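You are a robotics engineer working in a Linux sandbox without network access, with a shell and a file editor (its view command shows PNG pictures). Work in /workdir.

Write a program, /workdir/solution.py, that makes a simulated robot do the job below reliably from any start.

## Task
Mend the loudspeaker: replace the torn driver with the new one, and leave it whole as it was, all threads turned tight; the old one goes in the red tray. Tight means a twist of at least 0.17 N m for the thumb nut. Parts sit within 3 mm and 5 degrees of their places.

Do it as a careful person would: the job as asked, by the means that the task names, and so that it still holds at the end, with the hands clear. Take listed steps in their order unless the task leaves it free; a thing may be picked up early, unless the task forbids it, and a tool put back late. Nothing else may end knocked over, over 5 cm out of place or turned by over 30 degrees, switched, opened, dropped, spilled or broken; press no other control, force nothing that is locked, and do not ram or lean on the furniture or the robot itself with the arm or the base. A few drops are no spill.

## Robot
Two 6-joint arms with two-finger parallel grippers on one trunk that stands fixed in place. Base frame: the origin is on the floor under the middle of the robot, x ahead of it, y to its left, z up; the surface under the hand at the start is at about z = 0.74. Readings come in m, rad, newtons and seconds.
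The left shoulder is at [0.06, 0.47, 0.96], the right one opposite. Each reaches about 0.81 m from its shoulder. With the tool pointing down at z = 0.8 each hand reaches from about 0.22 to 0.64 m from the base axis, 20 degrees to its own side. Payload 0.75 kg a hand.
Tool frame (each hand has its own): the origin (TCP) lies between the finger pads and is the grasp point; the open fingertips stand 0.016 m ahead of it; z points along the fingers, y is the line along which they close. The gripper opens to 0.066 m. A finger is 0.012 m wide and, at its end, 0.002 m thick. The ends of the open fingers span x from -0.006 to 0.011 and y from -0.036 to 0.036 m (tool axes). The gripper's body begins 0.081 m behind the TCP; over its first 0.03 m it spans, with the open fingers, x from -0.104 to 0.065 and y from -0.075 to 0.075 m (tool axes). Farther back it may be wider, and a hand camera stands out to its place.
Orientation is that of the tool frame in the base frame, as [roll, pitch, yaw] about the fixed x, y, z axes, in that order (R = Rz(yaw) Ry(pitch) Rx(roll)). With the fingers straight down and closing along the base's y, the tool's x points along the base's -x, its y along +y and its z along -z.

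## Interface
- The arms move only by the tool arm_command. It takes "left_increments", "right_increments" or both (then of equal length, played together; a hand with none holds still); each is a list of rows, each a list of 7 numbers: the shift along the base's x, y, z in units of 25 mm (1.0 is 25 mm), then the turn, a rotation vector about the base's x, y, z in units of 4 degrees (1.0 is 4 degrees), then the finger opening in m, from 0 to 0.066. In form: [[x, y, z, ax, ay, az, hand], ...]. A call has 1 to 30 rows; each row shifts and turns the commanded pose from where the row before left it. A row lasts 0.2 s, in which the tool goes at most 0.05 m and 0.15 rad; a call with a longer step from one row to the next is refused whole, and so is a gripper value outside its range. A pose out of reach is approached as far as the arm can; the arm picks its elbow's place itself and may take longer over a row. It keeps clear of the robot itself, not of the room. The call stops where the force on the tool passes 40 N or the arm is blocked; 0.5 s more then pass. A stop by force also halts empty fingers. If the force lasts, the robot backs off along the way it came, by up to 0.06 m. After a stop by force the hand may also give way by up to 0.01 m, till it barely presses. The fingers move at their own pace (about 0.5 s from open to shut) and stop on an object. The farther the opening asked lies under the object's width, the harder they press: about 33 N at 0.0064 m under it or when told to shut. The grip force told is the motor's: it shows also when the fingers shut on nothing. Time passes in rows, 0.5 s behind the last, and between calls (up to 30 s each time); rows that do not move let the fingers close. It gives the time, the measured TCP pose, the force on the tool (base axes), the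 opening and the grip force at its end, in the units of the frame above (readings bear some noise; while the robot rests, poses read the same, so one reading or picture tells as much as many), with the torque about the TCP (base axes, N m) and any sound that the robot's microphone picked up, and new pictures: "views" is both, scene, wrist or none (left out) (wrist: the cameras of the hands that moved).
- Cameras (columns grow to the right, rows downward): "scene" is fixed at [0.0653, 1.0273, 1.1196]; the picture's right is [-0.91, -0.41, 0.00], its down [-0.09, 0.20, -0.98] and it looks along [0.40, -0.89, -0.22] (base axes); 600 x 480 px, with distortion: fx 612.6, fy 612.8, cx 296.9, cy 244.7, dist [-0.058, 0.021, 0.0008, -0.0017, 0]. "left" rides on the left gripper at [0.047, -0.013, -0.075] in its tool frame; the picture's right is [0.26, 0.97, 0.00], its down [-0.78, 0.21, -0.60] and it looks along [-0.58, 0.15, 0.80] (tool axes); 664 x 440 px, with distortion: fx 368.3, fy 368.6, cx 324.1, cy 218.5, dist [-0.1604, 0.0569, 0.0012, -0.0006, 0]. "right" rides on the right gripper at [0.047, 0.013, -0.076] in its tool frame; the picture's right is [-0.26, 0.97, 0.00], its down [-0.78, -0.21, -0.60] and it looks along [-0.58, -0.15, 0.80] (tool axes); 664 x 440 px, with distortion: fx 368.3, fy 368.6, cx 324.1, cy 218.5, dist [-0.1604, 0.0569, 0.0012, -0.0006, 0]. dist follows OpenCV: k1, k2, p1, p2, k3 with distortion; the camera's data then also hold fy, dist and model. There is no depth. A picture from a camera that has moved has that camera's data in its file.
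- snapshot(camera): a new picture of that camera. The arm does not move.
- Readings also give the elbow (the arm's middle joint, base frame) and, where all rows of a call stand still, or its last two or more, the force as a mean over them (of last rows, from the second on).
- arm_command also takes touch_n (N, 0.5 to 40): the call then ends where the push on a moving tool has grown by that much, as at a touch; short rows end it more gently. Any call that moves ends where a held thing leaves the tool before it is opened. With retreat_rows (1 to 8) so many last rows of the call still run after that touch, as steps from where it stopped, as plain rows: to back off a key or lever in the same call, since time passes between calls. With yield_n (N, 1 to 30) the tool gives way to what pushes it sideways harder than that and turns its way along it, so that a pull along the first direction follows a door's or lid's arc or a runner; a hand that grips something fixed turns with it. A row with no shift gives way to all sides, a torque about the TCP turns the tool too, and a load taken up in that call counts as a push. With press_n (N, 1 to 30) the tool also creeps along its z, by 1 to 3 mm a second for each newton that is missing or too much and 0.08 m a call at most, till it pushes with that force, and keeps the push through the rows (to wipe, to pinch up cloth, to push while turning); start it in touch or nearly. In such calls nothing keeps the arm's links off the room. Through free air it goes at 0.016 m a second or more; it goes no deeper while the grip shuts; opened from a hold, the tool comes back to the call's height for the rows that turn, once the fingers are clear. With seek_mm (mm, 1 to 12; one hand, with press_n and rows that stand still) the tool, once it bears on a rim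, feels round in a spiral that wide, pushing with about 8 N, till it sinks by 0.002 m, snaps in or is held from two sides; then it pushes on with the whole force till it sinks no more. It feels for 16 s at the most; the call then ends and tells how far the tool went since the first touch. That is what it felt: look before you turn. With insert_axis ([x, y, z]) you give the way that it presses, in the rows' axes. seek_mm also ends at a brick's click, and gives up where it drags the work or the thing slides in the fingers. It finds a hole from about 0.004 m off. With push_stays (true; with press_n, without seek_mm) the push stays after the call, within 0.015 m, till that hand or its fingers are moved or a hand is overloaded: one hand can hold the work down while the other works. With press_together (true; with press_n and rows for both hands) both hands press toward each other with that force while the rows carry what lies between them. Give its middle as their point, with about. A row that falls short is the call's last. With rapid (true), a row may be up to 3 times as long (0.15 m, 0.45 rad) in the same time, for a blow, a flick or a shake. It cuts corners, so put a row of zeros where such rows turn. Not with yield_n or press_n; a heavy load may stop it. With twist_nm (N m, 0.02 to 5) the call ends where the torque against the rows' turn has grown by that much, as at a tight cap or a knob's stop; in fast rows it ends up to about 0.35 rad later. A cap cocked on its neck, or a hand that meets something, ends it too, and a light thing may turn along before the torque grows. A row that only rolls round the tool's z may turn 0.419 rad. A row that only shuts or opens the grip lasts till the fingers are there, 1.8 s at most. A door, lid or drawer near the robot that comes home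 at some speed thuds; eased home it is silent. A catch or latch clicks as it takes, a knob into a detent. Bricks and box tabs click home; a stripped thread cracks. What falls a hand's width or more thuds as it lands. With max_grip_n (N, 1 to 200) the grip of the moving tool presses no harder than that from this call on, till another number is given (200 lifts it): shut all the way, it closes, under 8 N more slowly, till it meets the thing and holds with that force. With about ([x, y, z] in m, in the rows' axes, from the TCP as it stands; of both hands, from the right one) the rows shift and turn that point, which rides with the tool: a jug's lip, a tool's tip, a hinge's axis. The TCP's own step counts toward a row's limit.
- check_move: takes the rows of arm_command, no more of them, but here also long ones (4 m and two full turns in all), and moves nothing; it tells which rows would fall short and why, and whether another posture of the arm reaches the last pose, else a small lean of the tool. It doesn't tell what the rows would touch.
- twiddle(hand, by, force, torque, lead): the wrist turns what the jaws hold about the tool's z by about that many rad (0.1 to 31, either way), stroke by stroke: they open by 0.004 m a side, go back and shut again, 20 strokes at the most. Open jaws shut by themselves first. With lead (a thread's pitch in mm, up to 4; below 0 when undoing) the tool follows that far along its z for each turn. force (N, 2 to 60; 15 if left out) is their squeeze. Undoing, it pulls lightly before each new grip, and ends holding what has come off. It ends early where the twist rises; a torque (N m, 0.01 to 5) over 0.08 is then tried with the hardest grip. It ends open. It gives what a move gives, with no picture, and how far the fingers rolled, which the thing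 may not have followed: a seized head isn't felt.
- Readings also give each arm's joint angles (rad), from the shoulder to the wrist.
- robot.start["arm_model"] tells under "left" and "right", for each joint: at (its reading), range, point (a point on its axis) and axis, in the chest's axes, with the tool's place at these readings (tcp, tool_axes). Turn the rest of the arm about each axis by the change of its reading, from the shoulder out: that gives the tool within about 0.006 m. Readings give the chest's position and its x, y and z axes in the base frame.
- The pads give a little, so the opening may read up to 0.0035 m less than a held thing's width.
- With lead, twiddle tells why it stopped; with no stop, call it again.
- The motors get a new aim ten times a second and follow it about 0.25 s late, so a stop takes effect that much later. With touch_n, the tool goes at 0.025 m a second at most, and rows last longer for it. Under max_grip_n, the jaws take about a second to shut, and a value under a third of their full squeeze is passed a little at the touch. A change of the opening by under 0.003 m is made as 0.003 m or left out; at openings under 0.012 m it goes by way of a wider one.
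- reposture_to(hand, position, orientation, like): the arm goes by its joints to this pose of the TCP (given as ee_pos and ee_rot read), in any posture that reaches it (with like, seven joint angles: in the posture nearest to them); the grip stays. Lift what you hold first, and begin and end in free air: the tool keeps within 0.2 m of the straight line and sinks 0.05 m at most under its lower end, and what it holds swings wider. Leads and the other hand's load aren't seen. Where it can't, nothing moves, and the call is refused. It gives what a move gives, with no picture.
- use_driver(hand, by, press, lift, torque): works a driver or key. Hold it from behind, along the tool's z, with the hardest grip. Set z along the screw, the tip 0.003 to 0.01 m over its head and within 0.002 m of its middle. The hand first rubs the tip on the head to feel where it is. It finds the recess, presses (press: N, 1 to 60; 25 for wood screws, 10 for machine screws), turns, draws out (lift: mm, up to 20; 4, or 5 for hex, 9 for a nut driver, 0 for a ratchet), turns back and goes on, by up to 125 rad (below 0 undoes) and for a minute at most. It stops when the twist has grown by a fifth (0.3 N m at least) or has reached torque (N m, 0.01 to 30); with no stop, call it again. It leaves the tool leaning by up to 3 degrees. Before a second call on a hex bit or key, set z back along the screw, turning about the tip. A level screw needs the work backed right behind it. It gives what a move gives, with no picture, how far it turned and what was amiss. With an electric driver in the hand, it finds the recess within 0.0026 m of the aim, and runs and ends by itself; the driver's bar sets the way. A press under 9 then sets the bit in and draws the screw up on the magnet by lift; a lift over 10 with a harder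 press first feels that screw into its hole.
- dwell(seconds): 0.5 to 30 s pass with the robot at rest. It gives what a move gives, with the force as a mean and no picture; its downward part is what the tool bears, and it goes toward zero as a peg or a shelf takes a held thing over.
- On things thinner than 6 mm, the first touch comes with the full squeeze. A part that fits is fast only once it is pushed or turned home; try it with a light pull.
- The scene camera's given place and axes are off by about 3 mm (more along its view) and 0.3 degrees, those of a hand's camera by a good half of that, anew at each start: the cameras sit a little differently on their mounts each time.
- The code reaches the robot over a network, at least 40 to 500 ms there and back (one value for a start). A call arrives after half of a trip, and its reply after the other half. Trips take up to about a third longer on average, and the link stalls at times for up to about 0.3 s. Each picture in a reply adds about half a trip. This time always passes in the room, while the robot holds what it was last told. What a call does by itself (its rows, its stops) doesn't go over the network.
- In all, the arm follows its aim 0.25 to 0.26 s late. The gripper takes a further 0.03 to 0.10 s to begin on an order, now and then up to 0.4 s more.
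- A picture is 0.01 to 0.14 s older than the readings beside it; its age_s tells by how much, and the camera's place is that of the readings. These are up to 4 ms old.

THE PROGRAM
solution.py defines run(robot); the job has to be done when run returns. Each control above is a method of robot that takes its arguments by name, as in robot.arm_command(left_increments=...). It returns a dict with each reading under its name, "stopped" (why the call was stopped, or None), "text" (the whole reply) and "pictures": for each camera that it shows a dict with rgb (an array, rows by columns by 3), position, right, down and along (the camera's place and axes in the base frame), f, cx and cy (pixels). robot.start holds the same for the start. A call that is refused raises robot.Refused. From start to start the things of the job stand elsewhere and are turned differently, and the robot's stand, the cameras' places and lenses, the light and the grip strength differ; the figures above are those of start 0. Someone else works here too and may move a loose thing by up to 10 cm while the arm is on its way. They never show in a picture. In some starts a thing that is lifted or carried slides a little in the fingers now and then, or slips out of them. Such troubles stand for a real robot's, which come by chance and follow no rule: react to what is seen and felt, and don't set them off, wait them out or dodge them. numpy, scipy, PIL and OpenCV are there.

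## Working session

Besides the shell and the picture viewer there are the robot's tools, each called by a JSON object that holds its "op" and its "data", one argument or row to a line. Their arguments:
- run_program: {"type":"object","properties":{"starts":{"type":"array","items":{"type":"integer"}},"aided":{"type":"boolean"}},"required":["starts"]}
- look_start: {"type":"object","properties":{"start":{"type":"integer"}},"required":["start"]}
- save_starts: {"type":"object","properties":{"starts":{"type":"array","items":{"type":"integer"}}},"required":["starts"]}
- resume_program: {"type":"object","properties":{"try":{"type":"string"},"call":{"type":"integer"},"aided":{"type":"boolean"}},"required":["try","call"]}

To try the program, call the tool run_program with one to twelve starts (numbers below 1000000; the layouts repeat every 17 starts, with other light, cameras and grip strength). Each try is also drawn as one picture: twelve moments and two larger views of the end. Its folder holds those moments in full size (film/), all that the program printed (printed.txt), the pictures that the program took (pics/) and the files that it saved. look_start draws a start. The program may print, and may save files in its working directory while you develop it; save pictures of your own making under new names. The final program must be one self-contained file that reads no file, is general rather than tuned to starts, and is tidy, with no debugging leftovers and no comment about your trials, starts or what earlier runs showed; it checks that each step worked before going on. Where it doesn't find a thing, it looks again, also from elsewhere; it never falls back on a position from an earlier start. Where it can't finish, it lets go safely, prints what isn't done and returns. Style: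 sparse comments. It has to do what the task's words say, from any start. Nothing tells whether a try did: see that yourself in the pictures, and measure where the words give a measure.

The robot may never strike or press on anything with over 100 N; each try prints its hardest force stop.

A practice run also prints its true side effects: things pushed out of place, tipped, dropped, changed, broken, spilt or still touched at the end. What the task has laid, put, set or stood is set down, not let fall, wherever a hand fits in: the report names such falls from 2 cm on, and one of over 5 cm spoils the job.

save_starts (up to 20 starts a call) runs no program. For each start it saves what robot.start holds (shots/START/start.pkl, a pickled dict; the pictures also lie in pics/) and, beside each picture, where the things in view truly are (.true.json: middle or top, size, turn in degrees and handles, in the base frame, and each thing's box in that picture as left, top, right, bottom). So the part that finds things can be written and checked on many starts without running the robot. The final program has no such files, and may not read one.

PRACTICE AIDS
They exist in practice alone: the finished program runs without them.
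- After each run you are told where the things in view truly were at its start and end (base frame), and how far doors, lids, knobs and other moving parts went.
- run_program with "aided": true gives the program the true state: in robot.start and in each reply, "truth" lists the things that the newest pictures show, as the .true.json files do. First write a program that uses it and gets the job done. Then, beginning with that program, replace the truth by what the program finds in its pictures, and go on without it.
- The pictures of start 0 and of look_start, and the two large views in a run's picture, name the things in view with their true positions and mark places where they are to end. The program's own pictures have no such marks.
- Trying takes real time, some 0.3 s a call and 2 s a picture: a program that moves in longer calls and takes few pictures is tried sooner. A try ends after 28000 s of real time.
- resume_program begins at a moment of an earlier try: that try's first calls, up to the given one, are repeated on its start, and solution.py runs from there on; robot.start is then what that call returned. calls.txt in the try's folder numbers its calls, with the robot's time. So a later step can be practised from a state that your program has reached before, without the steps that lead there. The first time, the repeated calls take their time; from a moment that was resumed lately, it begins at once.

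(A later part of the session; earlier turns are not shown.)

```bash
cd /workdir && wc -l src/*.py && cat src/f_job.py
```

```text
   80 src/a_geom.py
  243 src/b_shapes.py
  361 src/c_vision.py
  406 src/d_arm.py
  179 src/e_bench.py
  504 src/f_job.py
 1773 total


# ---------------------------------------------------------------- moving the parts

CLEAR = (STUD_TOP + 15) * MM
ABOVE_ALL = 0.08


class Handling(Bench):

    def __init__(self, robot):
        super().__init__(robot)
        self.working = None

    def nearer_arm(self, place):
        return min(self.arms, key=lambda arm: np.linalg.norm(place - arm.chain.shoulder) + 0.005 * arm.sign)

    def rise(self, arm):
        """Lifts a hand straight up, till it is above all on the cabinet."""
        height = self.cabinet[2, 3] + ABOVE_ALL - arm.tool()[2, 3]
        if height > 0.008:
            arm.move(arm.within_reach(shifted(arm.tool(), Z * height), 13 * MM), pace=0.015)

    def rest(self, arm):
        self.rise(arm)
        arm.reposture(pose((0.27, 0.40 * arm.sign, 1.02), pointing(-0.3 * arm.sign)))

    def use(self, arm):
        """Gets the other hand out of the way."""
        if self.working is not arm:
            self.rest(self.arms[self.arms[0] is arm])
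        self.working = arm

    def travel(self, arm, target, opening=None):
        arm.regain_aim()
        arm.move(target, opening, pace=0.035)

    def view(self, arm, place, distance):
        """A picture of a place from above, with that place clear of the fingers."""
        self.use(arm)
        self.rise(arm)
        point = apply(arm.mount(), unit(np.array([0, -0.25, 1])) * distance)
        lean = min(arm.lean_for(place, point, 0.04), 40 * DEG)
        target = holding(place, pointing(arm.chain.azimuth(place), lean), point)
        target[2, 3] = max(target[2, 3], self.cabinet[2, 3] + ABOVE_ALL)
        self.travel(arm, arm.within_reach(target, 0.03), OPEN)
        return self.look(arm)

    def search(self, part):
        """Looks for a part round its last place, from one side after the other."""
        self.put(part, "lost", self.place_of(part))
        near = part.where[:3, 3]
        over_cabinet = np.linalg.norm(near[:2] - self.cabinet[:2, 3]) < 0.12
        views = [(0, 0, 0.17)] * bool(over_cabinet)
        views += [(x, y, 0.3) for x, y in ((0, 0), (-0.1, 0), (0, -0.17), (0, 0.17), (0.12, 0), (0, -0.35), (0, 0.35))]
        for x, y, distance in views:
            place = np.array([near[0] + x, near[1] + y, self.cabinet[2, 3] if distance < 0.2 else self.table_height])
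            if self.spot(self.view(self.nearer_arm(place), place, distance), part, place, 0.16):
                return
        raise Trouble(f"the {part.name} is not to be found")

    # ------------------------------------------------------------ choosing a grasp

    def route(self, part, where, on):
        """The poses by which a part leaves that place."""
        above = shifted(where, Z * (self.cabinet[2, 3] + CLEAR - where[2, 3]))
        if part.foot and on == "studs":
            return [above, shifted(above, self.cabinet[:3, :3] @ [-0.035, 0, part.foot])]
        return [shifted(above, Z * part.foot)]

    def clearance(self, part, tool, opening):
        points = apply(tool, hand_points(opening))
        return min(shape.gap(apply(inv(where), points)) for shape, where in self.things(but=part))

    def best_end(self, arm, part, grasp, where, on, yaws):
        """The cost and the pose of the best of the ways in which a part may be turned at one end of a carry."""
        options = []
        for yaw in yaws:
            turned = where @ level((0, 0, 0), yaw)
            tools = [p @ grasp for p in [turned, *self.route(part, turned, on)]]
            slack = min(map(arm.chain.slack, tools)) / MM
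            if slack > 7:
                off = wrap(heading_of(tools[0]) - arm.chain.azimuth(where[:3, 3]))
                load = max(arm.chain.load(tool, part.foot > 0) for tool in tools)
                bend = min(map(arm.chain.bend, np.linspace(*tools[:2], 4))) / DEG
                strain = 0.3 * max(35 - slack, 0) + 5 * max(15 - slack, 0) + 400 * max(load - EASY_LOAD, 0)
                options.append((3 * off ** 2 + strain + 0.1 * max(28 - bend, 0) ** 2, turned))
        best = np.inf, None
        for cost, turned in sorted(options, key=lambda option: option[0]):
            if cost < best[0]:
                gap = self.clearance(part, turned @ grasp, part.width + 0.012)
                cost += 8 * max(6 - gap / MM, 0) if gap > -MM else np.inf
                best = min(best, (cost, turned), key=lambda option: option[0])
        return best

    def best_goal(self, arm, part, grasp, goal, on):
        step = 180 if on == "studs" and not part.round else 15
        return self.best_end(arm, part, grasp, goal, on, np.arange(0, 360, step) * DEG)

    def choose_grasp(self, arm, part, goal, on):
        """The cost of the best carry with that arm, the tool's pose on the part, and the part's yaw at first."""
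        place = self.place_of(part)
        source = level(place[:3, 3], yaw_of(place))
        yaws = np.arange(0, 360, 15 if part.round else 180) * DEG
        best = np.inf, None, None
        for lean in range(0, 54, 2):
            for heading in part.headings * -arm.sign if lean < best[0] else []:
                grasp = holding(part.hold, pointing(heading, lean * DEG))
                cost, turned = self.best_end(arm, part, grasp, source, part.on, yaws)
                cost += lean + (10 * abs(heading) if on == "studs" else 0)
                if cost < best[0]:
                    cost += self.best_goal(arm, part, grasp, goal, on)[0]
                    best = min(best, (cost, grasp, yaw_of(turned)), key=lambda option: option[0])
        return best

    # ------------------------------------------------------------ picking and placing

    def upright(self, part, yaw):
        """Where the part stands, counted as turned by about that yaw."""
        place = self.place_of(part)
        return level(place[:3, 3], yaw if part.round else yaw + wrap(yaw_of(place) - yaw, np.pi))

    def watch(self, arm, part):
        picture = self.look(arm)
        if part.on is not arm:
            if not part.seen:
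                raise Trouble(f"the {part.name} is not where it should be")
        elif not arm.holds(part):
            raise Trouble(f"the {part.name} has left the fingers")
        elif part.share < 0.5:
            sure, where = self.seek(picture, part, self.place_of(part), SLID)
            if sure > max(part.share + 0.1, 0.4):
                self.put(part, arm, where)

    def seize(self, arm, part, grasp, yaw):
        above = self.route(part, self.upright(part, yaw), part.on)[0]
        self.travel(arm, above @ grasp, part.width + 0.016)
        if above[2, 3] - self.place_of(part)[2, 3] > 0.07:
            self.look(arm)
            self.travel(arm, shifted(self.upright(part, yaw) @ grasp, Z * 0.035))
        self.watch(arm, part)
        target = self.upright(part, yaw) @ grasp
        arm.settle(shifted(target, Z * (arm.tool()[2, 3] - target[2, 3])), PAD, (2, 2, 2, 2, 2, 10), tries=3)
        arm.opening = part.width + 0.012
        arm.sink(target, short=1.5 * MM)
        arm.settle(target, PAD, (1.5, 1.5, 1.5, 1.3, 1.3, 2.5), tries=4)
        arm.grip(0.0)
        if not arm.holds(part):
            raise Trouble(f"the fingers missed the {part.name}")

    def pick(self, arm, part, grasp, yaw):
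        self.seize(arm, part, grasp, yaw)
        on, source = part.on, self.upright(part, yaw)
        self.put(part, arm, source)
        part.where[1, 3] -= apply(part.where, part.hold)[1]
        arm.laden = part.foot > 0
        self.lift(arm, part, source, on)

    def lift(self, arm, part, source, on):
        above, *onward = self.route(part, source, on)
        for _ in range(5):
            if on == "studs":
                arm.climb(self.tool_for(part, above), part.where[:3, 3])
                self.jostled()
            else:
                arm.move(self.tool_for(part, above), pace=0.02)
            self.watch(arm, part)
            if apply(self.place_of(part), part.holes)[:, 2].min() > above[2, 3] - 6 * MM:
                break
        else:
            raise Trouble(f"the {part.name} would not come free")
        for where in onward:
            arm.move(self.tool_for(part, where))

    def bring(self, arm, part, goal, on):
        for where in self.route(part, goal, on)[::-1]:
            self.travel(arm, self.tool_for(part, where))
        self.watch(arm, part)

    def tool_for(self, part, where):
        """The tool's pose that puts the held part there. The turn of a round part about its axis doesn't count."""
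        target = where @ inv(part.where)
        if part.round:
            target = where @ level((0, 0, 0), yaw_of(where) - heading_of(target)) @ inv(part.where)
        return target

    def let_go(self, arm, part, on):
        self.put(part, on, self.place_of(part))
        arm.laden = False
        arm.rows([arm.eased()] * 3, [0.0] + [part.width + 0.012] * 2)
        self.jostled()

    def withdraw(self, arm, part):
        height = self.cabinet[2, 3] + CLEAR - self.place_of(part)[2, 3]
        arm.move(shifted(arm.tool(), Z * (0.04 if height > 0.07 else height)), pace=0.012)
        self.watch(arm, part)
        self.rise(arm)

    def set_down(self, part, on, place, yaw):
        arm, goal = part.on, level(place[:3, 3], yaw)
        if on == "table":
            self.travel(arm, shifted(self.tool_for(part, goal), Z * 0.02))
        short = 0.6 * MM if on == "baffle" else -12 * MM
        if arm.sink(self.tool_for(part, goal), part.where[:3, 3], short) and on == "table":
            raise Trouble(f"there is nothing under the {part.name}")
        self.let_go(arm, part, on)
        self.withdraw(arm, part)

    def height_of(self, part):
        """How high the highest of the part's holes is above the baffle."""
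        return apply(inv(self.cabinet) @ self.place_of(part), part.holes)[:, 2].max()

    def slip_on(self, part, yaw, end):
        """Puts a held part over the studs, lowers it to that height and lets go."""
        arm = part.on

        def at(height):
            return self.tool_for(part, level(apply(self.cabinet, np.r_[part.seat[:2, 3], height]), yaw))

        def entered():
            return self.height_of(part) < (STUD_TOP - 2.5) * MM

        turns = (1.5, 1.5, 5) if part.round else (1, 1, 0.4)
        for _ in range(6):
            point = part.where[:3, 3]
            arm.settle(at(CLEAR), point, (*turns, 2, 2, 5), tries=3)
            arm.sink(at(STUD_TOP * MM), point, 6 * MM, (*turns, 1.2, 1.2, 1.5))
            self.watch(arm, part)
            point = part.where[:3, 3]
            over = shifted(at(STUD_TOP * MM), arm.rise()[1] * 4 * MM)
            for _ in range(6):
                if entered() or arm.settle(over, point, (*turns, 0.7, 0.7, 3), tries=1):
                    break
            arm.sink(at(STUD_TOP * MM), point, -4 * MM, (*turns, 0.9, 0.9, 1.5))
            self.jostled()
            self.watch(arm, part)
            if entered():
                break
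            arm.climb(at(CLEAR), part.where[:3, 3])
            self.watch(arm, part)
        else:
            raise Trouble(f"the {part.name} would not go over the studs")
        arm.sink(at(end), part.where[:3, 3], 0.6 * MM, None)
        self.let_go(arm, part, "studs")

    def fetch(self, part, on, place, arms=None):
        """Brings a part above a place, which a function gives in the base frame. Gives its yaw there."""
        if not isinstance(part.on, Arm):
            nearer = self.nearer_arm((self.place_of(part) + place())[:3, 3] / 2)
            options = [(*self.choose_grasp(arm, part, place(), on), arm) for arm in arms or self.arms]
            cost, grasp, yaw, arm = min(options, key=lambda option: option[0] + 3 * (option[3] is not nearer))
            if cost == np.inf:
                raise Trouble(f"the {part.name} is out of reach")
            self.use(arm)
            self.pick(arm, part, grasp, yaw)
        goal = self.best_goal(part.on, part, self.tool_for(part, np.eye(4)), place(), on)[1]
        if goal is None:
            raise Trouble(f"the {part.name} cannot be brought to its place")
        self.bring(part.on, part, goal, on)
        return yaw_of(goal)


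# ---------------------------------------------------------------- the job

THREAD, PITCH = 6.3 * MM, 1 * MM
TIGHT = 0.26
ATTEMPTS = 4
AROUND_NUT, NUT_GRIP, STROKE = 36 * MM, 9.5 * MM, 5.4
SPOTS = np.array([(-52, 67), (-70, 28), (38, 70), (69, 38)]) * MM


class Job(Handling):

    def nut_arm(self, nut):
        return self.nearer_arm((self.cabinet @ nut.seat)[:3, 3])

    def on_nut(self, arm, nut, above=0.0):
        """The tool's pose round a nut, in the middle of a stroke."""
        centre = apply(self.cabinet, nut.seat[:3, 3]) + Z * (NUT_GRIP + 0.3 * PITCH * self.turns_from_seat(nut))
        heading, lean = arm.chain.azimuth(centre), arm.lean_for(centre, ON_AXIS, 13 * MM)
        if lean > 20 * DEG:
            raise Trouble(f"the {nut.name} is out of reach")
        target = holding(centre + Z * (above + 8 * MM * lean), pointing(heading, lean), ON_AXIS)
        return shifted(target, -turn(Z * heading) @ X * above * 0.4)

    def reach_nut(self, arm, nut):
        self.use(arm)
        if np.linalg.norm(arm.miss(self.on_nut(arm, nut))[0]) > 0.012:
            self.travel(arm, self.on_nut(arm, nut, 0.05), 0.04)
            self.watch(arm, nut)
            self.travel(arm, self.on_nut(arm, nut, 0.018))
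            self.watch(arm, nut)
            arm.move(self.on_nut(arm, nut), pace=0.01)

    def centre_on(self, arm, nut):
        target = self.on_nut(arm, nut)
        target = target @ level(ON_AXIS, yaw_of(inv(target) @ arm.tool())) @ pose(-ON_AXIS)
        arm.settle(target, ON_AXIS, (3.5, 3.5, 5, 1.4, 1.4, 2.5), tries=4)

    def wind_to(self, arm, nut, angle):
        """Turns the open fingers round a nut."""
        if np.linalg.norm(arm.miss(self.on_nut(arm, nut), ON_AXIS)[0][:2]) > 5 * MM:
            raise Trouble(f"the fingers are off the {nut.name}")
        arm.regain_aim()
        if abs(angle - arm.q[5]) > 0.15:
            arm.rows(arm.rolled(angle - arm.q[5], arm.eased()))

    def turned(self, nut, by):
        nut.where[2, 3] = np.clip(nut.where[2, 3] - by / (2 * np.pi) * PITCH, nut.seat[2, 3], nut.seat[2, 3] + THREAD)
        self.jostled()

    def stroke(self, arm, nut, by, **options):
        """Grips, turns, opens and turns back. Tells whether it was stopped on the way."""
        self.wind_to(arm, nut, -by / 2)
        self.centre_on(arm, nut)
        start = arm.eased()
        there = arm.rolled(by, start)
        back = arm.rolled(-by, there[-1])
        try:
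            arm.rows([start] * 2 + there + there[-1:] + back,
                     [AROUND_NUT] + [nut.width - 4 * MM] * (1 + len(there)) + [AROUND_NUT] * (1 + len(back)), **options)
        except Trouble:
            self.turned(nut, arm.q[5] + by / 2)
            arm.grip(AROUND_NUT)
            self.watch(arm, nut)
            return True
        self.turned(nut, by)
        return False

    def turns_from_seat(self, nut):
        return (nut.where[2, 3] - nut.seat[2, 3]) / PITCH

    def undo(self, nut):
        arm = self.nut_arm(nut)
        self.reach_nut(arm, nut)
        for count in range(20):
            self.stroke(arm, nut, -STROKE)
            if count % 2 == 0 or self.turns_from_seat(nut) > 5.5:
                self.watch(arm, nut)
            if self.turns_from_seat(nut) > THREAD / PITCH - 0.6:
                self.stroke(arm, nut, -STROKE)
                self.wind_to(arm, nut, 0)
                return self.rise(arm)
        raise Trouble(f"the {nut.name} would not come off")

    def tighten(self, arm, nut):
        """One slow stroke, feeling the twist at each step. Tells whether the full twist was reached."""
        self.wind_to(arm, nut, -1.8)
        self.watch(arm, nut)
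        self.centre_on(arm, nut)
        arm.grip(0.0)
        twists = [0.0]
        while np.mean(twists[-2:]) < TIGHT and arm.holds(nut) and arm.q[5] < 1.6 + (twists[-1] > 0.08):
            arm.rows(arm.rolled(np.interp(twists[-1], [0.06, 0.1, TIGHT - 0.02, TIGHT], [0.28, 0.16, 0.06, 0.01]), arm.aim))
            twists.append(-arm.torque @ arm.read[:3, 2])
        arm.grip(AROUND_NUT)
        self.turned(nut, arm.q[5] + 1.8)
        self.watch(arm, nut)
        return np.mean(twists[-2:]) >= TIGHT

    def do_up(self, nut):
        arm = self.nut_arm(nut)
        self.reach_nut(arm, nut)
        for count in range(24):
            by = min(STROKE, (self.turns_from_seat(nut) - 0.65) * 2 * np.pi)
            bound = self.stroke(arm, nut, by, twist_nm=0.2) if by > 1.5 else self.tighten(arm, nut)
            if by > 1.5 and (count % 2 == 0 or self.turns_from_seat(nut) < 2.5):
                self.watch(arm, nut)
            if bound and by <= 1.5 and self.turns_from_seat(nut) < 0.8:
                return self.rise(arm)
            if bound and self.turns_from_seat(nut) > 1.5:
                self.stroke(arm, nut, -STROKE)
        raise Trouble(f"the {nut.name} would not turn tight")

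    # ------------------------------------------------------------ the steps

    def survey(self):
        start = self.robot.start
        scene = Picture(start["pictures"]["scene"])
        self.find_cabinet(scene, level((0.47, 0, TABLE_HEIGHT + CABINET_HEIGHT * MM)), 0.25)
        for arm in self.arms:
            arm.calibrate_mount(arm.picture(start))
        pictures = [self.look(arm, arm.picture(start)) for arm in self.arms]
        self.find_tray(pictures + [scene])
        if not any(self.spot(p, self.new, p.camera[:3, 3] + 0.15 * X, 0.3) for p in pictures[::-1]):
            self.put(self.new, "lost", self.cabinet)

    def park(self, part):
        """Stands a nut or a sleeve on the baffle, in the first free spot on its hand's side."""
        arm = part.on if isinstance(part.on, Arm) else self.nearer_arm(self.place_of(part)[:3, 3])
        others = [other.where[:3, 3] for other in self.parts if other.on == "baffle"]
        spots = [np.array([x, y * side, 0]) for side in (arm.sign, -arm.sign) for x, y in SPOTS]
        spot = pose(next(s for s in spots if all(np.linalg.norm(s - other) > 0.035 for other in others)))
        yaw = self.fetch(part, "baffle", lambda: self.cabinet @ spot, [arm])
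        self.set_down(part, "baffle", self.cabinet @ spot, yaw)

    def bare_spot(self, arm):
        """A free place on the table, on that arm's side."""
        middle = self.cabinet[:3, 3]
        away = np.abs(MAP - middle)
        row = (away[..., 0] < 0.1) & (away[..., 1] < 0.6)
        out = np.linalg.norm((MAP - arm.chain.shoulder)[..., :2], axis=2)
        pictures = []
        for aside in 0.48, 0.3, 0.62:
            place = np.array([middle[0] - 0.03, middle[1] + aside * arm.sign, self.table_height])
            pictures.append(self.view(arm, place, 0.38))
            room = free_room(pictures, self.table_height, row)
            cost = np.where((room > 0.095) & (out > 0.24) & (out < 0.5), 0.2 * away.sum(2) - room.clip(0, 0.13), np.inf)
            if cost.min() < np.inf:
                return pose(MAP.reshape(-1, 3)[cost.argmin()] + Z * self.table_height)

    def take_off_nut(self, nut):
        if nut.on == "studs":
            self.undo(nut)
        if nut.on != "baffle":
            self.park(nut)

    def take_off_sleeve(self, sleeve):
        if sleeve.on != "baffle":
            self.park(sleeve)

    def take_off_guard(self, guard):
        first = self.nearer_arm(self.cabinet[:3, 3] - 0.02 * Y)
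        for arm in sorted(self.arms, key=lambda arm: arm is not first):
            if self.guard_spot is None:
                self.guard_spot, self.guard_arm = self.bare_spot(arm), arm
        if self.guard_spot is None:
            raise Trouble("there is no room on the table for the guard")
        if guard.on != "table":
            yaw = self.fetch(guard, "table", lambda: self.guard_spot, [self.guard_arm])
            self.set_down(guard, "table", self.guard_spot, yaw)

    guard_spot = None

    def in_tray(self, part):
        place = apply(inv(self.tray.where), self.place_of(part)[:3, 3])
        return part.on == "table" and (np.abs(place[:2]) < TRAY_SIZE / 2 - 0.045).all()

    def discard(self, torn):
        def place():
            return pose(np.r_[self.tray.where[:2, 3], self.table_height + TRAY_FLOOR + torn.foot])

        self.find_tray([self.scene()])
        if self.tray.on == "lost":
            raise Trouble("the red tray is not to be seen")
        if not self.in_tray(torn):
            yaw = self.fetch(torn, "table", place)
            if self.find_tray([self.scene()]):
                yaw = self.fetch(torn, "table", place)
            self.set_down(torn, "table", place(), yaw)
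            self.find_tray([self.scene()])
        if not self.in_tray(torn):
            raise Trouble("the torn driver is not in the tray")

    def seated(self, part):
        return part.on == "studs" and np.linalg.norm(part.where[:3, 3] - part.seat[:3, 3]) < 2.5 * MM

    def put_on(self, part):
        if part.on == "lost":
            self.search(part)
        if not self.seated(part):
            self.slip_on(part, self.fetch(part, "studs", lambda: self.cabinet @ part.seat), part.seat[2, 3])
            self.withdraw(self.working, part)
        if not self.seated(part):
            raise Trouble(f"the {part.name} is not seated")

    def screw_on(self, nut):
        if nut.on != "studs":
            start = shifted(nut.seat, Z * THREAD)
            self.slip_on(nut, self.fetch(nut, "studs", lambda: self.cabinet @ start), start[2, 3])
        self.do_up(nut)

    def recover(self, part):
        """Gets the hand clear and finds out where the part has got to."""
        arm, place = self.working, self.place_of(part)
        if part.on is arm and arm.holds(part):
            over_seat = np.linalg.norm((place - self.cabinet @ part.seat)[:2, 3]) < 0.015
            return self.lift(arm, part, level(place[:3, 3], yaw_of(place)), "studs" if over_seat else "table")
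        self.put(part, "lost", place)
        arm.laden = False
        arm.grip(part.width + 0.012)
        self.rise(arm)
        self.look(arm)
        if not self.cabinet_seen and np.linalg.norm(place[:3, 3] - self.cabinet[:3, 3]) < 0.15:
            self.find_cabinet(self.view(arm, self.cabinet[:3, 3], 0.3), self.cabinet, 0.12)
            self.look(arm)
        self.search(part)

    def steps(self):
        return ([(self.take_off_nut, nut) for nut in self.nuts] + [(self.take_off_guard, self.guard)]
                + [(self.take_off_sleeve, sleeve) for sleeve in self.sleeves] + [(self.discard, self.torn)]
                + [(self.put_on, part) for part in [self.new, *self.sleeves[::-1], self.guard]]
                + [(self.screw_on, nut) for nut in self.nuts[::-1]])

    def insist(self, step, part):
        for attempt in range(ATTEMPTS):
            try:
                if attempt:
                    self.recover(part)
                return step(part)
            except Trouble as trouble:
                if attempt == ATTEMPTS - 1:
                    raise
                print(f"Trying again, as {trouble}")
```

```bash
cd /workdir && cat src/d_arm.py
```

```text
# ---------------------------------------------------------------- the arms

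JOINTS = [0, 1, 3, 4, 5, 6]
DOWN = np.diag([-1.0, 1.0, -1.0])
OPEN = 0.066
PAD = np.array([2.5, 0, 11]) * MM
ON_AXIS = np.array([0.8, 0, 11]) * MM
EASY_LOAD, MOST_LOAD = 1.0, 1.11


class Trouble(Exception):
    pass


def pointing(heading, lean=0.0):
    """Tool axes: the camera looks toward heading and the fingers lean that way from straight down."""
    return turn(Z * heading) @ turn(-Y * lean) @ DOWN


def holding(point, axes, pad=PAD):
    return pose(point - axes @ pad, axes)


def heading_of(tool):
    return np.arctan2(-tool[0, 1], tool[1, 1])


class Chain:
    """The joints of one arm, counted the same way round for both."""

    def __init__(self, model, chest):
        axes = unit(np.array(model["axis"])[JOINTS]) @ chest[:3, :3].T
        self.tool = chest @ pose(model["tcp"], Rotation.from_matrix(np.array(model["tool_axes"]).T).as_matrix())
        self.signs = np.sign([axes[0, 2], 1, 1, 1, 1, axes[5] @ self.tool[:3, 2]])
        self.zero = np.array(model["at"])[JOINTS] * self.signs
        self.axes = axes * self.signs[:, None]
        self.points = apply(chest, np.array(model["point"])[JOINTS])
        self.shoulder, elbow, wrist = self.points[[1, 2, 4]]
        self.upper, self.fore = np.linalg.norm(elbow - self.shoulder), np.linalg.norm(wrist - elbow)
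        self.wrist_in_tool = apply(inv(self.tool), wrist)

    def frames(self, q):
        """The tool's pose, and each joint's axis and a point on it."""
        where, axes, points = np.eye(4), np.empty((6, 3)), np.empty((6, 3))
        for j in range(6):
            axes[j], points[j] = where[:3, :3] @ self.axes[j], apply(where, self.points[j])
            spin = turn(self.axes[j] * (q[j] - self.zero[j]))
            where = where @ pose(self.points[j] - spin @ self.points[j], spin)
        return where @ self.tool, axes, points

    def at(self, q):
        return self.frames(q)[0]

    def jacobian(self, q):
        tool, axes, points = self.frames(q)
        return tool, np.r_[axes.T, np.cross(axes, tool[:3, 3] - points).T]

    def slack(self, tool):
        """How much farther the arm could stretch."""
        return self.upper + self.fore - np.linalg.norm(apply(tool, self.wrist_in_tool) - self.shoulder)

    def limbs(self, tool):
        """The level way toward the wrist, and where the elbow and the wrist are from the shoulder."""
        wrist = apply(tool, self.wrist_in_tool) - self.shoulder
        out, far = unit(wrist * [1, 1, 0]), np.linalg.norm(wrist)
        fold = np.arccos(min((self.upper ** 2 + far ** 2 - self.fore ** 2) / (2 * self.upper * far), 1))
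        slope = np.arcsin(wrist[2] / far) + fold
        return out, self.upper * (out * np.cos(slope) + Z * np.sin(slope)), wrist

    def load(self, tool, laden):
        """The moment of the weights about the shoulder, in kg m."""
        out, elbow, wrist = self.limbs(tool)
        return out @ (0.92 * elbow + 0.95 * wrist + (0.23 + 0.33 * laden) * (tool[:3, 3] - self.shoulder))

    def bend(self, tool):
        """The angle between the forearm and the fingers. A straight wrist can't steer."""
        _, elbow, wrist = self.limbs(tool)
        return np.arccos(np.clip(unit(wrist - elbow) @ tool[:3, 2], -1, 1))

    def azimuth(self, place):
        return np.arctan2(place[1] - self.shoulder[1], place[0] - self.shoulder[0])

    def solve(self, target, q):
        q = np.array(q, float)
        for _ in range(50):
            tool, jacobian = self.jacobian(q)
            miss = np.r_[turn_of(target[:3, :3] @ tool[:3, :3].T), target[:3, 3] - tool[:3, 3]]
            change = np.linalg.solve(jacobian.T @ jacobian + 1e-5 * np.eye(6), jacobian.T @ miss)
            q += change * min(1, 0.4 / max(np.abs(change).max(), 1e-9))
            q[2] = max(q[2], 0.22)
            if np.abs(change).max() < 1e-5:
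                break
        q[5] = wrap(q[5])
        return q


class Calibration:
    """A Kalman filter over where the cabinet stands and how the arms and their cameras differ from the readings."""

    OFFSET, SAG, MOUNT, LOCAL = slice(0, 6), slice(6, 12), slice(12, 18), slice(18, 24)
    CABINET = slice(48, 52)
    LOCAL_SIGMA = np.r_[np.full(3, 0.2 * DEG), np.full(3, 0.6 * MM)]

    def __init__(self):
        arm = np.r_[np.array([0.6, 0.6, 0.8, 1.5, 1.5, 2.0]) * DEG, np.array([0, 1.5, 2, 3, 3, 0]) * DEG + 1e-6,
                    np.full(3, 0.25 * DEG), np.full(3, 2 * MM), self.LOCAL_SIGMA]
        self.state = np.zeros(52)
        self.covariance = np.diag(np.r_[arm, arm, np.ones(4)] ** 2)

    def cabinet(self, state=None):
        x, y, z, yaw = (self.state if state is None else state)[self.CABINET]
        return level((x, y, z), yaw)

    def set_cabinet(self, where, side, height, yaw):
        self.state[self.CABINET] = np.r_[where[:3, 3], yaw_of(where)]
        self.covariance[self.CABINET] = self.covariance[:, self.CABINET] = 0
        self.loosen_cabinet(side, yaw, height)

    def loosen_cabinet(self, side, yaw, height=0.0):
        self.covariance[self.CABINET, self.CABINET] += np.diag([side, side, height, yaw]) ** 2

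    def drift(self, first, keep):
        at = np.arange(first, first + 24)[self.LOCAL]
        self.state[at] *= keep
        self.covariance[at] *= keep
        self.covariance[:, at] *= keep
        self.covariance[at, at] += (1 - keep ** 2) * self.LOCAL_SIGMA ** 2

    def expect(self, function):
        """The pose that a function of the state gives, its covariance, and its slopes."""
        where = function(self.state)
        back = inv(where)
        slopes = np.array([six_of(back @ function(self.state + 1e-6 * e)) / 1e-6 for e in np.eye(52)]).T
        return where, slopes @ self.covariance @ slopes.T + spread(0.03, 0.03, 0.1, 0.1), slopes

    def learn(self, expected, found, doubt):
        where, covariance, slopes = expected
        gain = self.covariance @ slopes.T @ np.linalg.inv(covariance)
        self.state += gain @ six_of(inv(where) @ found)
        self.covariance -= gain @ (covariance - doubt) @ gain.T
        self.covariance = (self.covariance + self.covariance.T) / 2


class Arm:
    """Moves one hand to true poses, allowing for calibration and for the joints' sag and friction."""

    WINDUP = np.array([40, 40, 70, 40, 50, 40]) * 1e-3
    JUMP = np.array([1.2, 2.5, 4, 3, 3, 3]) * 1e-3

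    def __init__(self, robot, side, calibration):
        self.robot, self.side, self.calibration = robot, side, calibration
        self.first = 0 if side == "left" else 24
        self.sign = 1 if side == "left" else -1
        start = robot.start
        chest = pose(start["chest position"], Rotation.from_matrix(np.array(start["chest axes"]).T).as_matrix())
        self.chain = Chain(start["arm_model"][side], chest)
        self.q = None
        self.take(start)
        self.told_mount = inv(self.read) @ Picture(start["pictures"][side]).told
        self.opening, self.laden = OPEN, False
        self.lose_aim()

    def take(self, reply):
        self.reply = reply
        self.read = pose(reply[self.side + "_ee_pos"],
                         Rotation.from_euler("xyz", reply[self.side + "_ee_rot"]).as_matrix())
        self.width = reply[self.side + "_gripper_width"]
        self.squeeze = reply[self.side + "_grasp_force"]
        self.force = np.array(reply.get(self.side + "_mean force", reply[self.side + "_ft_force"]))
        self.torque = np.array(reply[self.side + "_ft_torque"])
        self.stopped = reply["stopped"] or ("out of reach" if "out of reach" in reply["text"] else None)
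        q = np.array(reply[self.side + "_joint angles"])[JOINTS] * self.chain.signs
        q = self.chain.solve(self.read, q)
        if self.q is not None:
            self.calibration.drift(self.first, np.exp(-0.02 - np.abs(q - self.q) @ [8, 5, 3, 3, 3, 1.5]))
        self.q = q

    def lose_aim(self):
        """After a stop the commanded pose can only be guessed, till the next reposture."""
        self.aim, self.aim_known = self.chain.at(self.q + self.band(self.q)[1]), False

    def own(self, state):
        return (self.calibration.state if state is None else state)[self.first:self.first + 24]

    def error(self, q, state=None):
        """The true tool pose in the frame of the pose that is read."""
        own = self.own(state)
        tool, axes, points = self.chain.frames(q)
        masses = np.array([tool[:3, 3], (points[2] + points[4]) / 2, points[4], *[(points[5] + tool[:3, 3]) / 2] * 3])
        levers = (np.cross(masses - points, -Z) * axes).sum(1) / [1, 0.3, 0.3, 0.3, 0.3, 1]
        bent = self.chain.at(q + own[Calibration.OFFSET] + own[Calibration.SAG] * levers)
        return inv(tool) @ bent @ nudge(own[Calibration.LOCAL])

    def tool(self, state=None):
        return self.read @ self.error(self.q, state)

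    def mount(self, state=None):
        return self.told_mount @ nudge(self.own(state)[Calibration.MOUNT])

    def camera(self, state=None):
        return self.tool(state) @ self.mount(state)

    def plan(self, target):
        """The joint readings at which the tool is truly at the target."""
        q, reading = self.q, target
        if np.linalg.norm(six_of(inv(self.read) @ target)) > 0.5:
            q = np.array([self.chain.azimuth(target[:3, 3]), 0.4, 1.4, 0, 1.3, 0])
        for _ in range(2):
            q = self.chain.solve(reading, q)
            reading = target @ inv(self.error(q))
        return self.chain.solve(reading, q)

    def reaches(self, target, slack=13 * MM):
        return self.chain.slack(target) > slack

    def within_reach(self, target, slack):
        """The target, drawn in toward the shoulder or pushed away from it where need be."""
        out = unit((target[:3, 3] - self.chain.shoulder) * [1, 1, 0])
        target = shifted(target, out * max(0.22 - (target[:3, 3] - self.chain.shoulder) @ out, 0))
        for _ in range(200):
            target = target if self.reaches(target, slack) else shifted(target, -2 * MM * out)
        return target

    def lean_for(self, place, point, slack):
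        """The least lean at which a point of the tool gets to a place."""
        heading = self.chain.azimuth(place)
        return next((lean for lean in np.arange(50) * DEG
                     if self.reaches(holding(place, pointing(heading, lean), point), slack)), np.inf)

    def call(self, control, **arguments):
        try:
            self.take(getattr(self.robot, control)(**arguments))
        except self.robot.Refused as refusal:
            raise Trouble(f"the {self.side} arm refused a move: {refusal}")
        if self.stopped:
            self.lose_aim()
            raise Trouble(f"the {self.side} arm fell short: {self.stopped}")

    def rows(self, aims, openings=None, **options):
        """Leads the commanded pose through the given poses."""
        openings = [self.opening] * len(aims) if openings is None else openings
        self.opening = openings[-1]
        steps = []
        for a, b, opening in zip([self.aim] + aims, aims, openings):
            shift, spin = b[:3, 3] - a[:3, 3], turn_of(b[:3, :3] @ a[:3, :3].T)
            roll = np.linalg.norm(np.cross(spin, a[:3, 2])) < 1e-5
            count = int(max(np.linalg.norm(shift) / 0.048, np.linalg.norm(spin) / (0.418 if roll else 0.145))) + 1
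            steps += [[*shift / count / 0.025, *spin / count / (4 * DEG), opening]] * count
        for at in range(0, len(steps), 30):
            self.call("arm_command", **{self.side + "_increments": np.array(steps[at:at + 30]).tolist()},
                      views="none", **options)
        self.aim = aims[-1]

    def band(self, q):
        """The least and the greatest lead of the command over the joints at which friction holds them still."""
        load = self.chain.load(self.chain.at(q), self.laden)
        return np.array([[-2, np.interp(load, [0.2, 0.9, 1.05, 1.14], [-14, -39, -51, -63]), -15 - 6 * self.laden, -3, -3, -3],
                         [2, np.interp(load, [0.5, 0.9, 1.1], [-2, -7, -13]), -2 - 6 * self.laden, 3, 3, 3]]) * 1e-3

    def eased(self):
        """The command under which the arm pushes least."""
        return self.chain.at(self.q + self.band(self.q).mean(0))

    def lead(self, q, least=0.004):
        """The joint angles to command, so that the joints come to rest at q."""
        change, (low, high) = q - self.q, self.band(q)
        lag = (self.chain.solve(self.aim, self.q) - self.q).clip(low - self.WINDUP, high + self.WINDUP)
        lag[1] = max(lag[1], low[1] - 0.008)
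        wanted = np.where(change > 0, high, low)
        share = np.where((wanted - lag) * change > 0, np.abs(change) / least, np.abs(change) / 0.05 - 0.5)
        return q + lag + (wanted - lag) * share.clip(0, 1)

    def reposture(self, target):
        """Goes by the joints, in free air."""
        q = self.lead(self.plan(target))
        aim = self.chain.at(q)
        self.call("reposture_to", hand=self.side, position=aim[:3, 3].tolist(),
                  like=np.insert(q * self.chain.signs, 2, 0).tolist(),
                  orientation=Rotation.from_matrix(aim[:3, :3]).as_euler("xyz").tolist())
        self.aim, self.aim_known = aim, True

    def regain_aim(self):
        if not self.aim_known:
            self.reposture(self.tool())

    def move(self, target, opening=None, pace=0.025, most_lead=np.inf):
        """One straight move. Its first row takes up the friction, so that all joints start together."""
        if opening is not None:
            self.opening = opening
        q = self.plan(target)
        last = self.lead(q)
        first = self.q + last - q
        last[1] = max(last[1], self.q[1] - most_lead)
        start, end = self.chain.at(first), self.chain.at(last)
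        shift, spin = end[:3, 3] - start[:3, 3], turn_of(inv(start) @ end)
        rolled = np.abs(last - first)[[0, 3, 5]].sum()
        wide = rolled > 1.5
        heave = (first[1] - last[1]) * (self.chain.load(self.read, self.laden) > EASY_LOAD)
        count = int(max(np.linalg.norm(shift) / pace, (wide * rolled + np.linalg.norm(spin)) / 0.13, heave / 0.02)) + 1
        aims = [pose(start[:3, 3] + t * shift,
                     self.chain.at(first + t * (last - first))[:3, :3] if wide else start[:3, :3] @ turn(t * spin))
                for t in np.linspace(0, 1, count + 1)]
        self.rows(aims + [end])

    def rolled(self, by, start):
        """Commanded poses that turn the wrist alone, clockwise from above."""
        return [start @ level((0, 0, 0), by * t) for t in np.linspace(0, 1, int(abs(by) / 0.417) + 2)[1:]]

    def miss(self, target, point=PAD):
        """How far a point of the tool is from where the target puts it, and the tool's turn from the target."""
        tool = self.tool()
        return apply(target, point) - apply(tool, point), turn_of(target[:3, :3] @ tool[:3, :3].T)

    def errors(self, target, point, limits):
        """The turn and the shift that are missing (outward, sideways, up) in units of the limits, and their slopes."""
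        ways = turn(Z * self.chain.azimuth(target[:3, 3])).T
        shift, spin = self.miss(target, point)
        tool, slopes = self.chain.jacobian(self.q)
        slopes[3:] -= cross_matrix(tool[:3, :3] @ point) @ slopes[:3]
        scale = np.kron(np.eye(2), ways) / (np.array(limits) * np.repeat([DEG, MM], 3))[:, None]
        return scale @ np.r_[spin, shift], scale @ slopes

    def correct(self, target, point, limits):
        """Moves only the joints that help, since every joint that is moved jumps a little."""
        error, slopes = self.errors(target, point, limits)
        weights = (slopes ** 2).sum(0)
        best = np.inf, None
        for used in np.array(list(np.ndindex((2,) * 6)))[1:]:
            free = slopes * used
            change = np.linalg.solve(free.T @ free + np.diag(0.01 * weights), free.T @ error)
            cost = ((error - slopes @ change) ** 2).sum() + weights @ (used * self.JUMP ** 2 + 0.01 * change ** 2)
            if change[1] >= 0 or self.chain.load(self.read, self.laden) < MOST_LOAD:
                best = min(best, (cost, change), key=lambda option: option[0])
        change = best[1] * min(1, 0.1 / np.abs(best[1]).max())
        if np.abs(change).max() > 5e-4:
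            self.rows([self.chain.at(self.lead(self.q + change, least=0.001))])

    def settle(self, target, point, limits, tries=5):
        """The limits are in degrees and millimetres."""
        for left in range(tries, -1, -1):
            error = self.errors(target, point, limits)[0]
            if max(np.hypot(*error[:2]), abs(error[2]), np.hypot(*error[3:5]), abs(error[5])) < 1:
                return True
            if left:
                self.correct(target, point, limits)
        return False

    def rise(self):
        """The joint change, and the tool's shift, for each metre that the shoulder alone lifts the tool."""
        way = self.chain.jacobian(self.q)[1][3:, 1]
        return np.eye(6)[1] / way[2], way / way[2]

    def climb(self, target, point):
        """Goes up in steps. A loaded shoulder stalls if it is commanded too far ahead, and the hand then drifts inward."""
        out, aside = turn(Z * self.chain.azimuth(target[:3, 3])) @ X, 0.5 * MM
        for _ in range(7):
            left = self.miss(target, point)[0][2]
            if left < 4 * MM:
                break
            step = shifted(target, -Z * (left - 16 * MM) * (left > 22 * MM))
            self.move(shifted(step, out * aside), pace=0.008, most_lead=0.074)
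            aside = np.clip(aside + 0.7 * self.miss(step, point)[0] @ out, -5 * MM, 5 * MM)

    def sink(self, target, point=PAD, short=1 * MM, limits=(2, 2, 2, 1.2, 1.2, 1.5)):
        """Goes down in steps till the point is that close above the target, or held up. No limits, no steering."""
        if -self.miss(target, point)[0][2] > 13 * MM + max(short, 0):
            self.move(shifted(target, self.rise()[1] * (7 * MM + max(short, 0))), pace=0.012)
        gaps = []
        while len(gaps) < 14:
            gaps.append(-self.miss(target, point)[0][2])
            if gaps[-1] < short:
                return True
            back = 2 if self.force[2] > 7 else 4
            if len(gaps) >= back and gaps[-back] - gaps[-1] < 0.4 * MM * back:
                break
            down, (joints, way) = np.clip(gaps[-1] - short, 2 * MM, 4 * MM), self.rise()
            if limits and np.abs(self.errors(shifted(target, way * gaps[-1]), point, limits)[0][2:]).max() > 1:
                self.correct(shifted(target, way * (gaps[-1] - down)), point, limits)
            else:
                self.rows([self.chain.at(self.lead(self.q - joints * down, least=0.001))])
        return False

    def holds(self, part):
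        return abs(self.width - part.width) < 4 * MM

    def grip(self, opening):
        self.rows([self.aim] * 2, [opening] * 2)

    def picture(self, reply=None):
        picture = Picture((reply or self.robot.snapshot(camera=self.side))["pictures"][self.side])
        picture.cover(self.mount(), self.width)
        picture.camera = self.camera()
        return picture

    def calibrate_mount(self, picture):
        """Finds the camera's place on the hand from the fingers in its picture."""
        expected = self.calibration.expect(lambda state: inv(self.mount(state)))
        fit = Fit()
        fit.add("camera", np.eye(4), spread(1e-3, 1e-3, 1e-3, 1e-3))
        fit.add("fingers", *expected[:2], fingers_shape(self.width), on="camera")
        fit.view(picture, "camera", ["fingers"])
        fit.solve()
        if fit.share("fingers") > 0.55:
            self.calibration.learn(expected, fit.between("camera", "fingers"), fit.doubt("camera", "fingers"))
```

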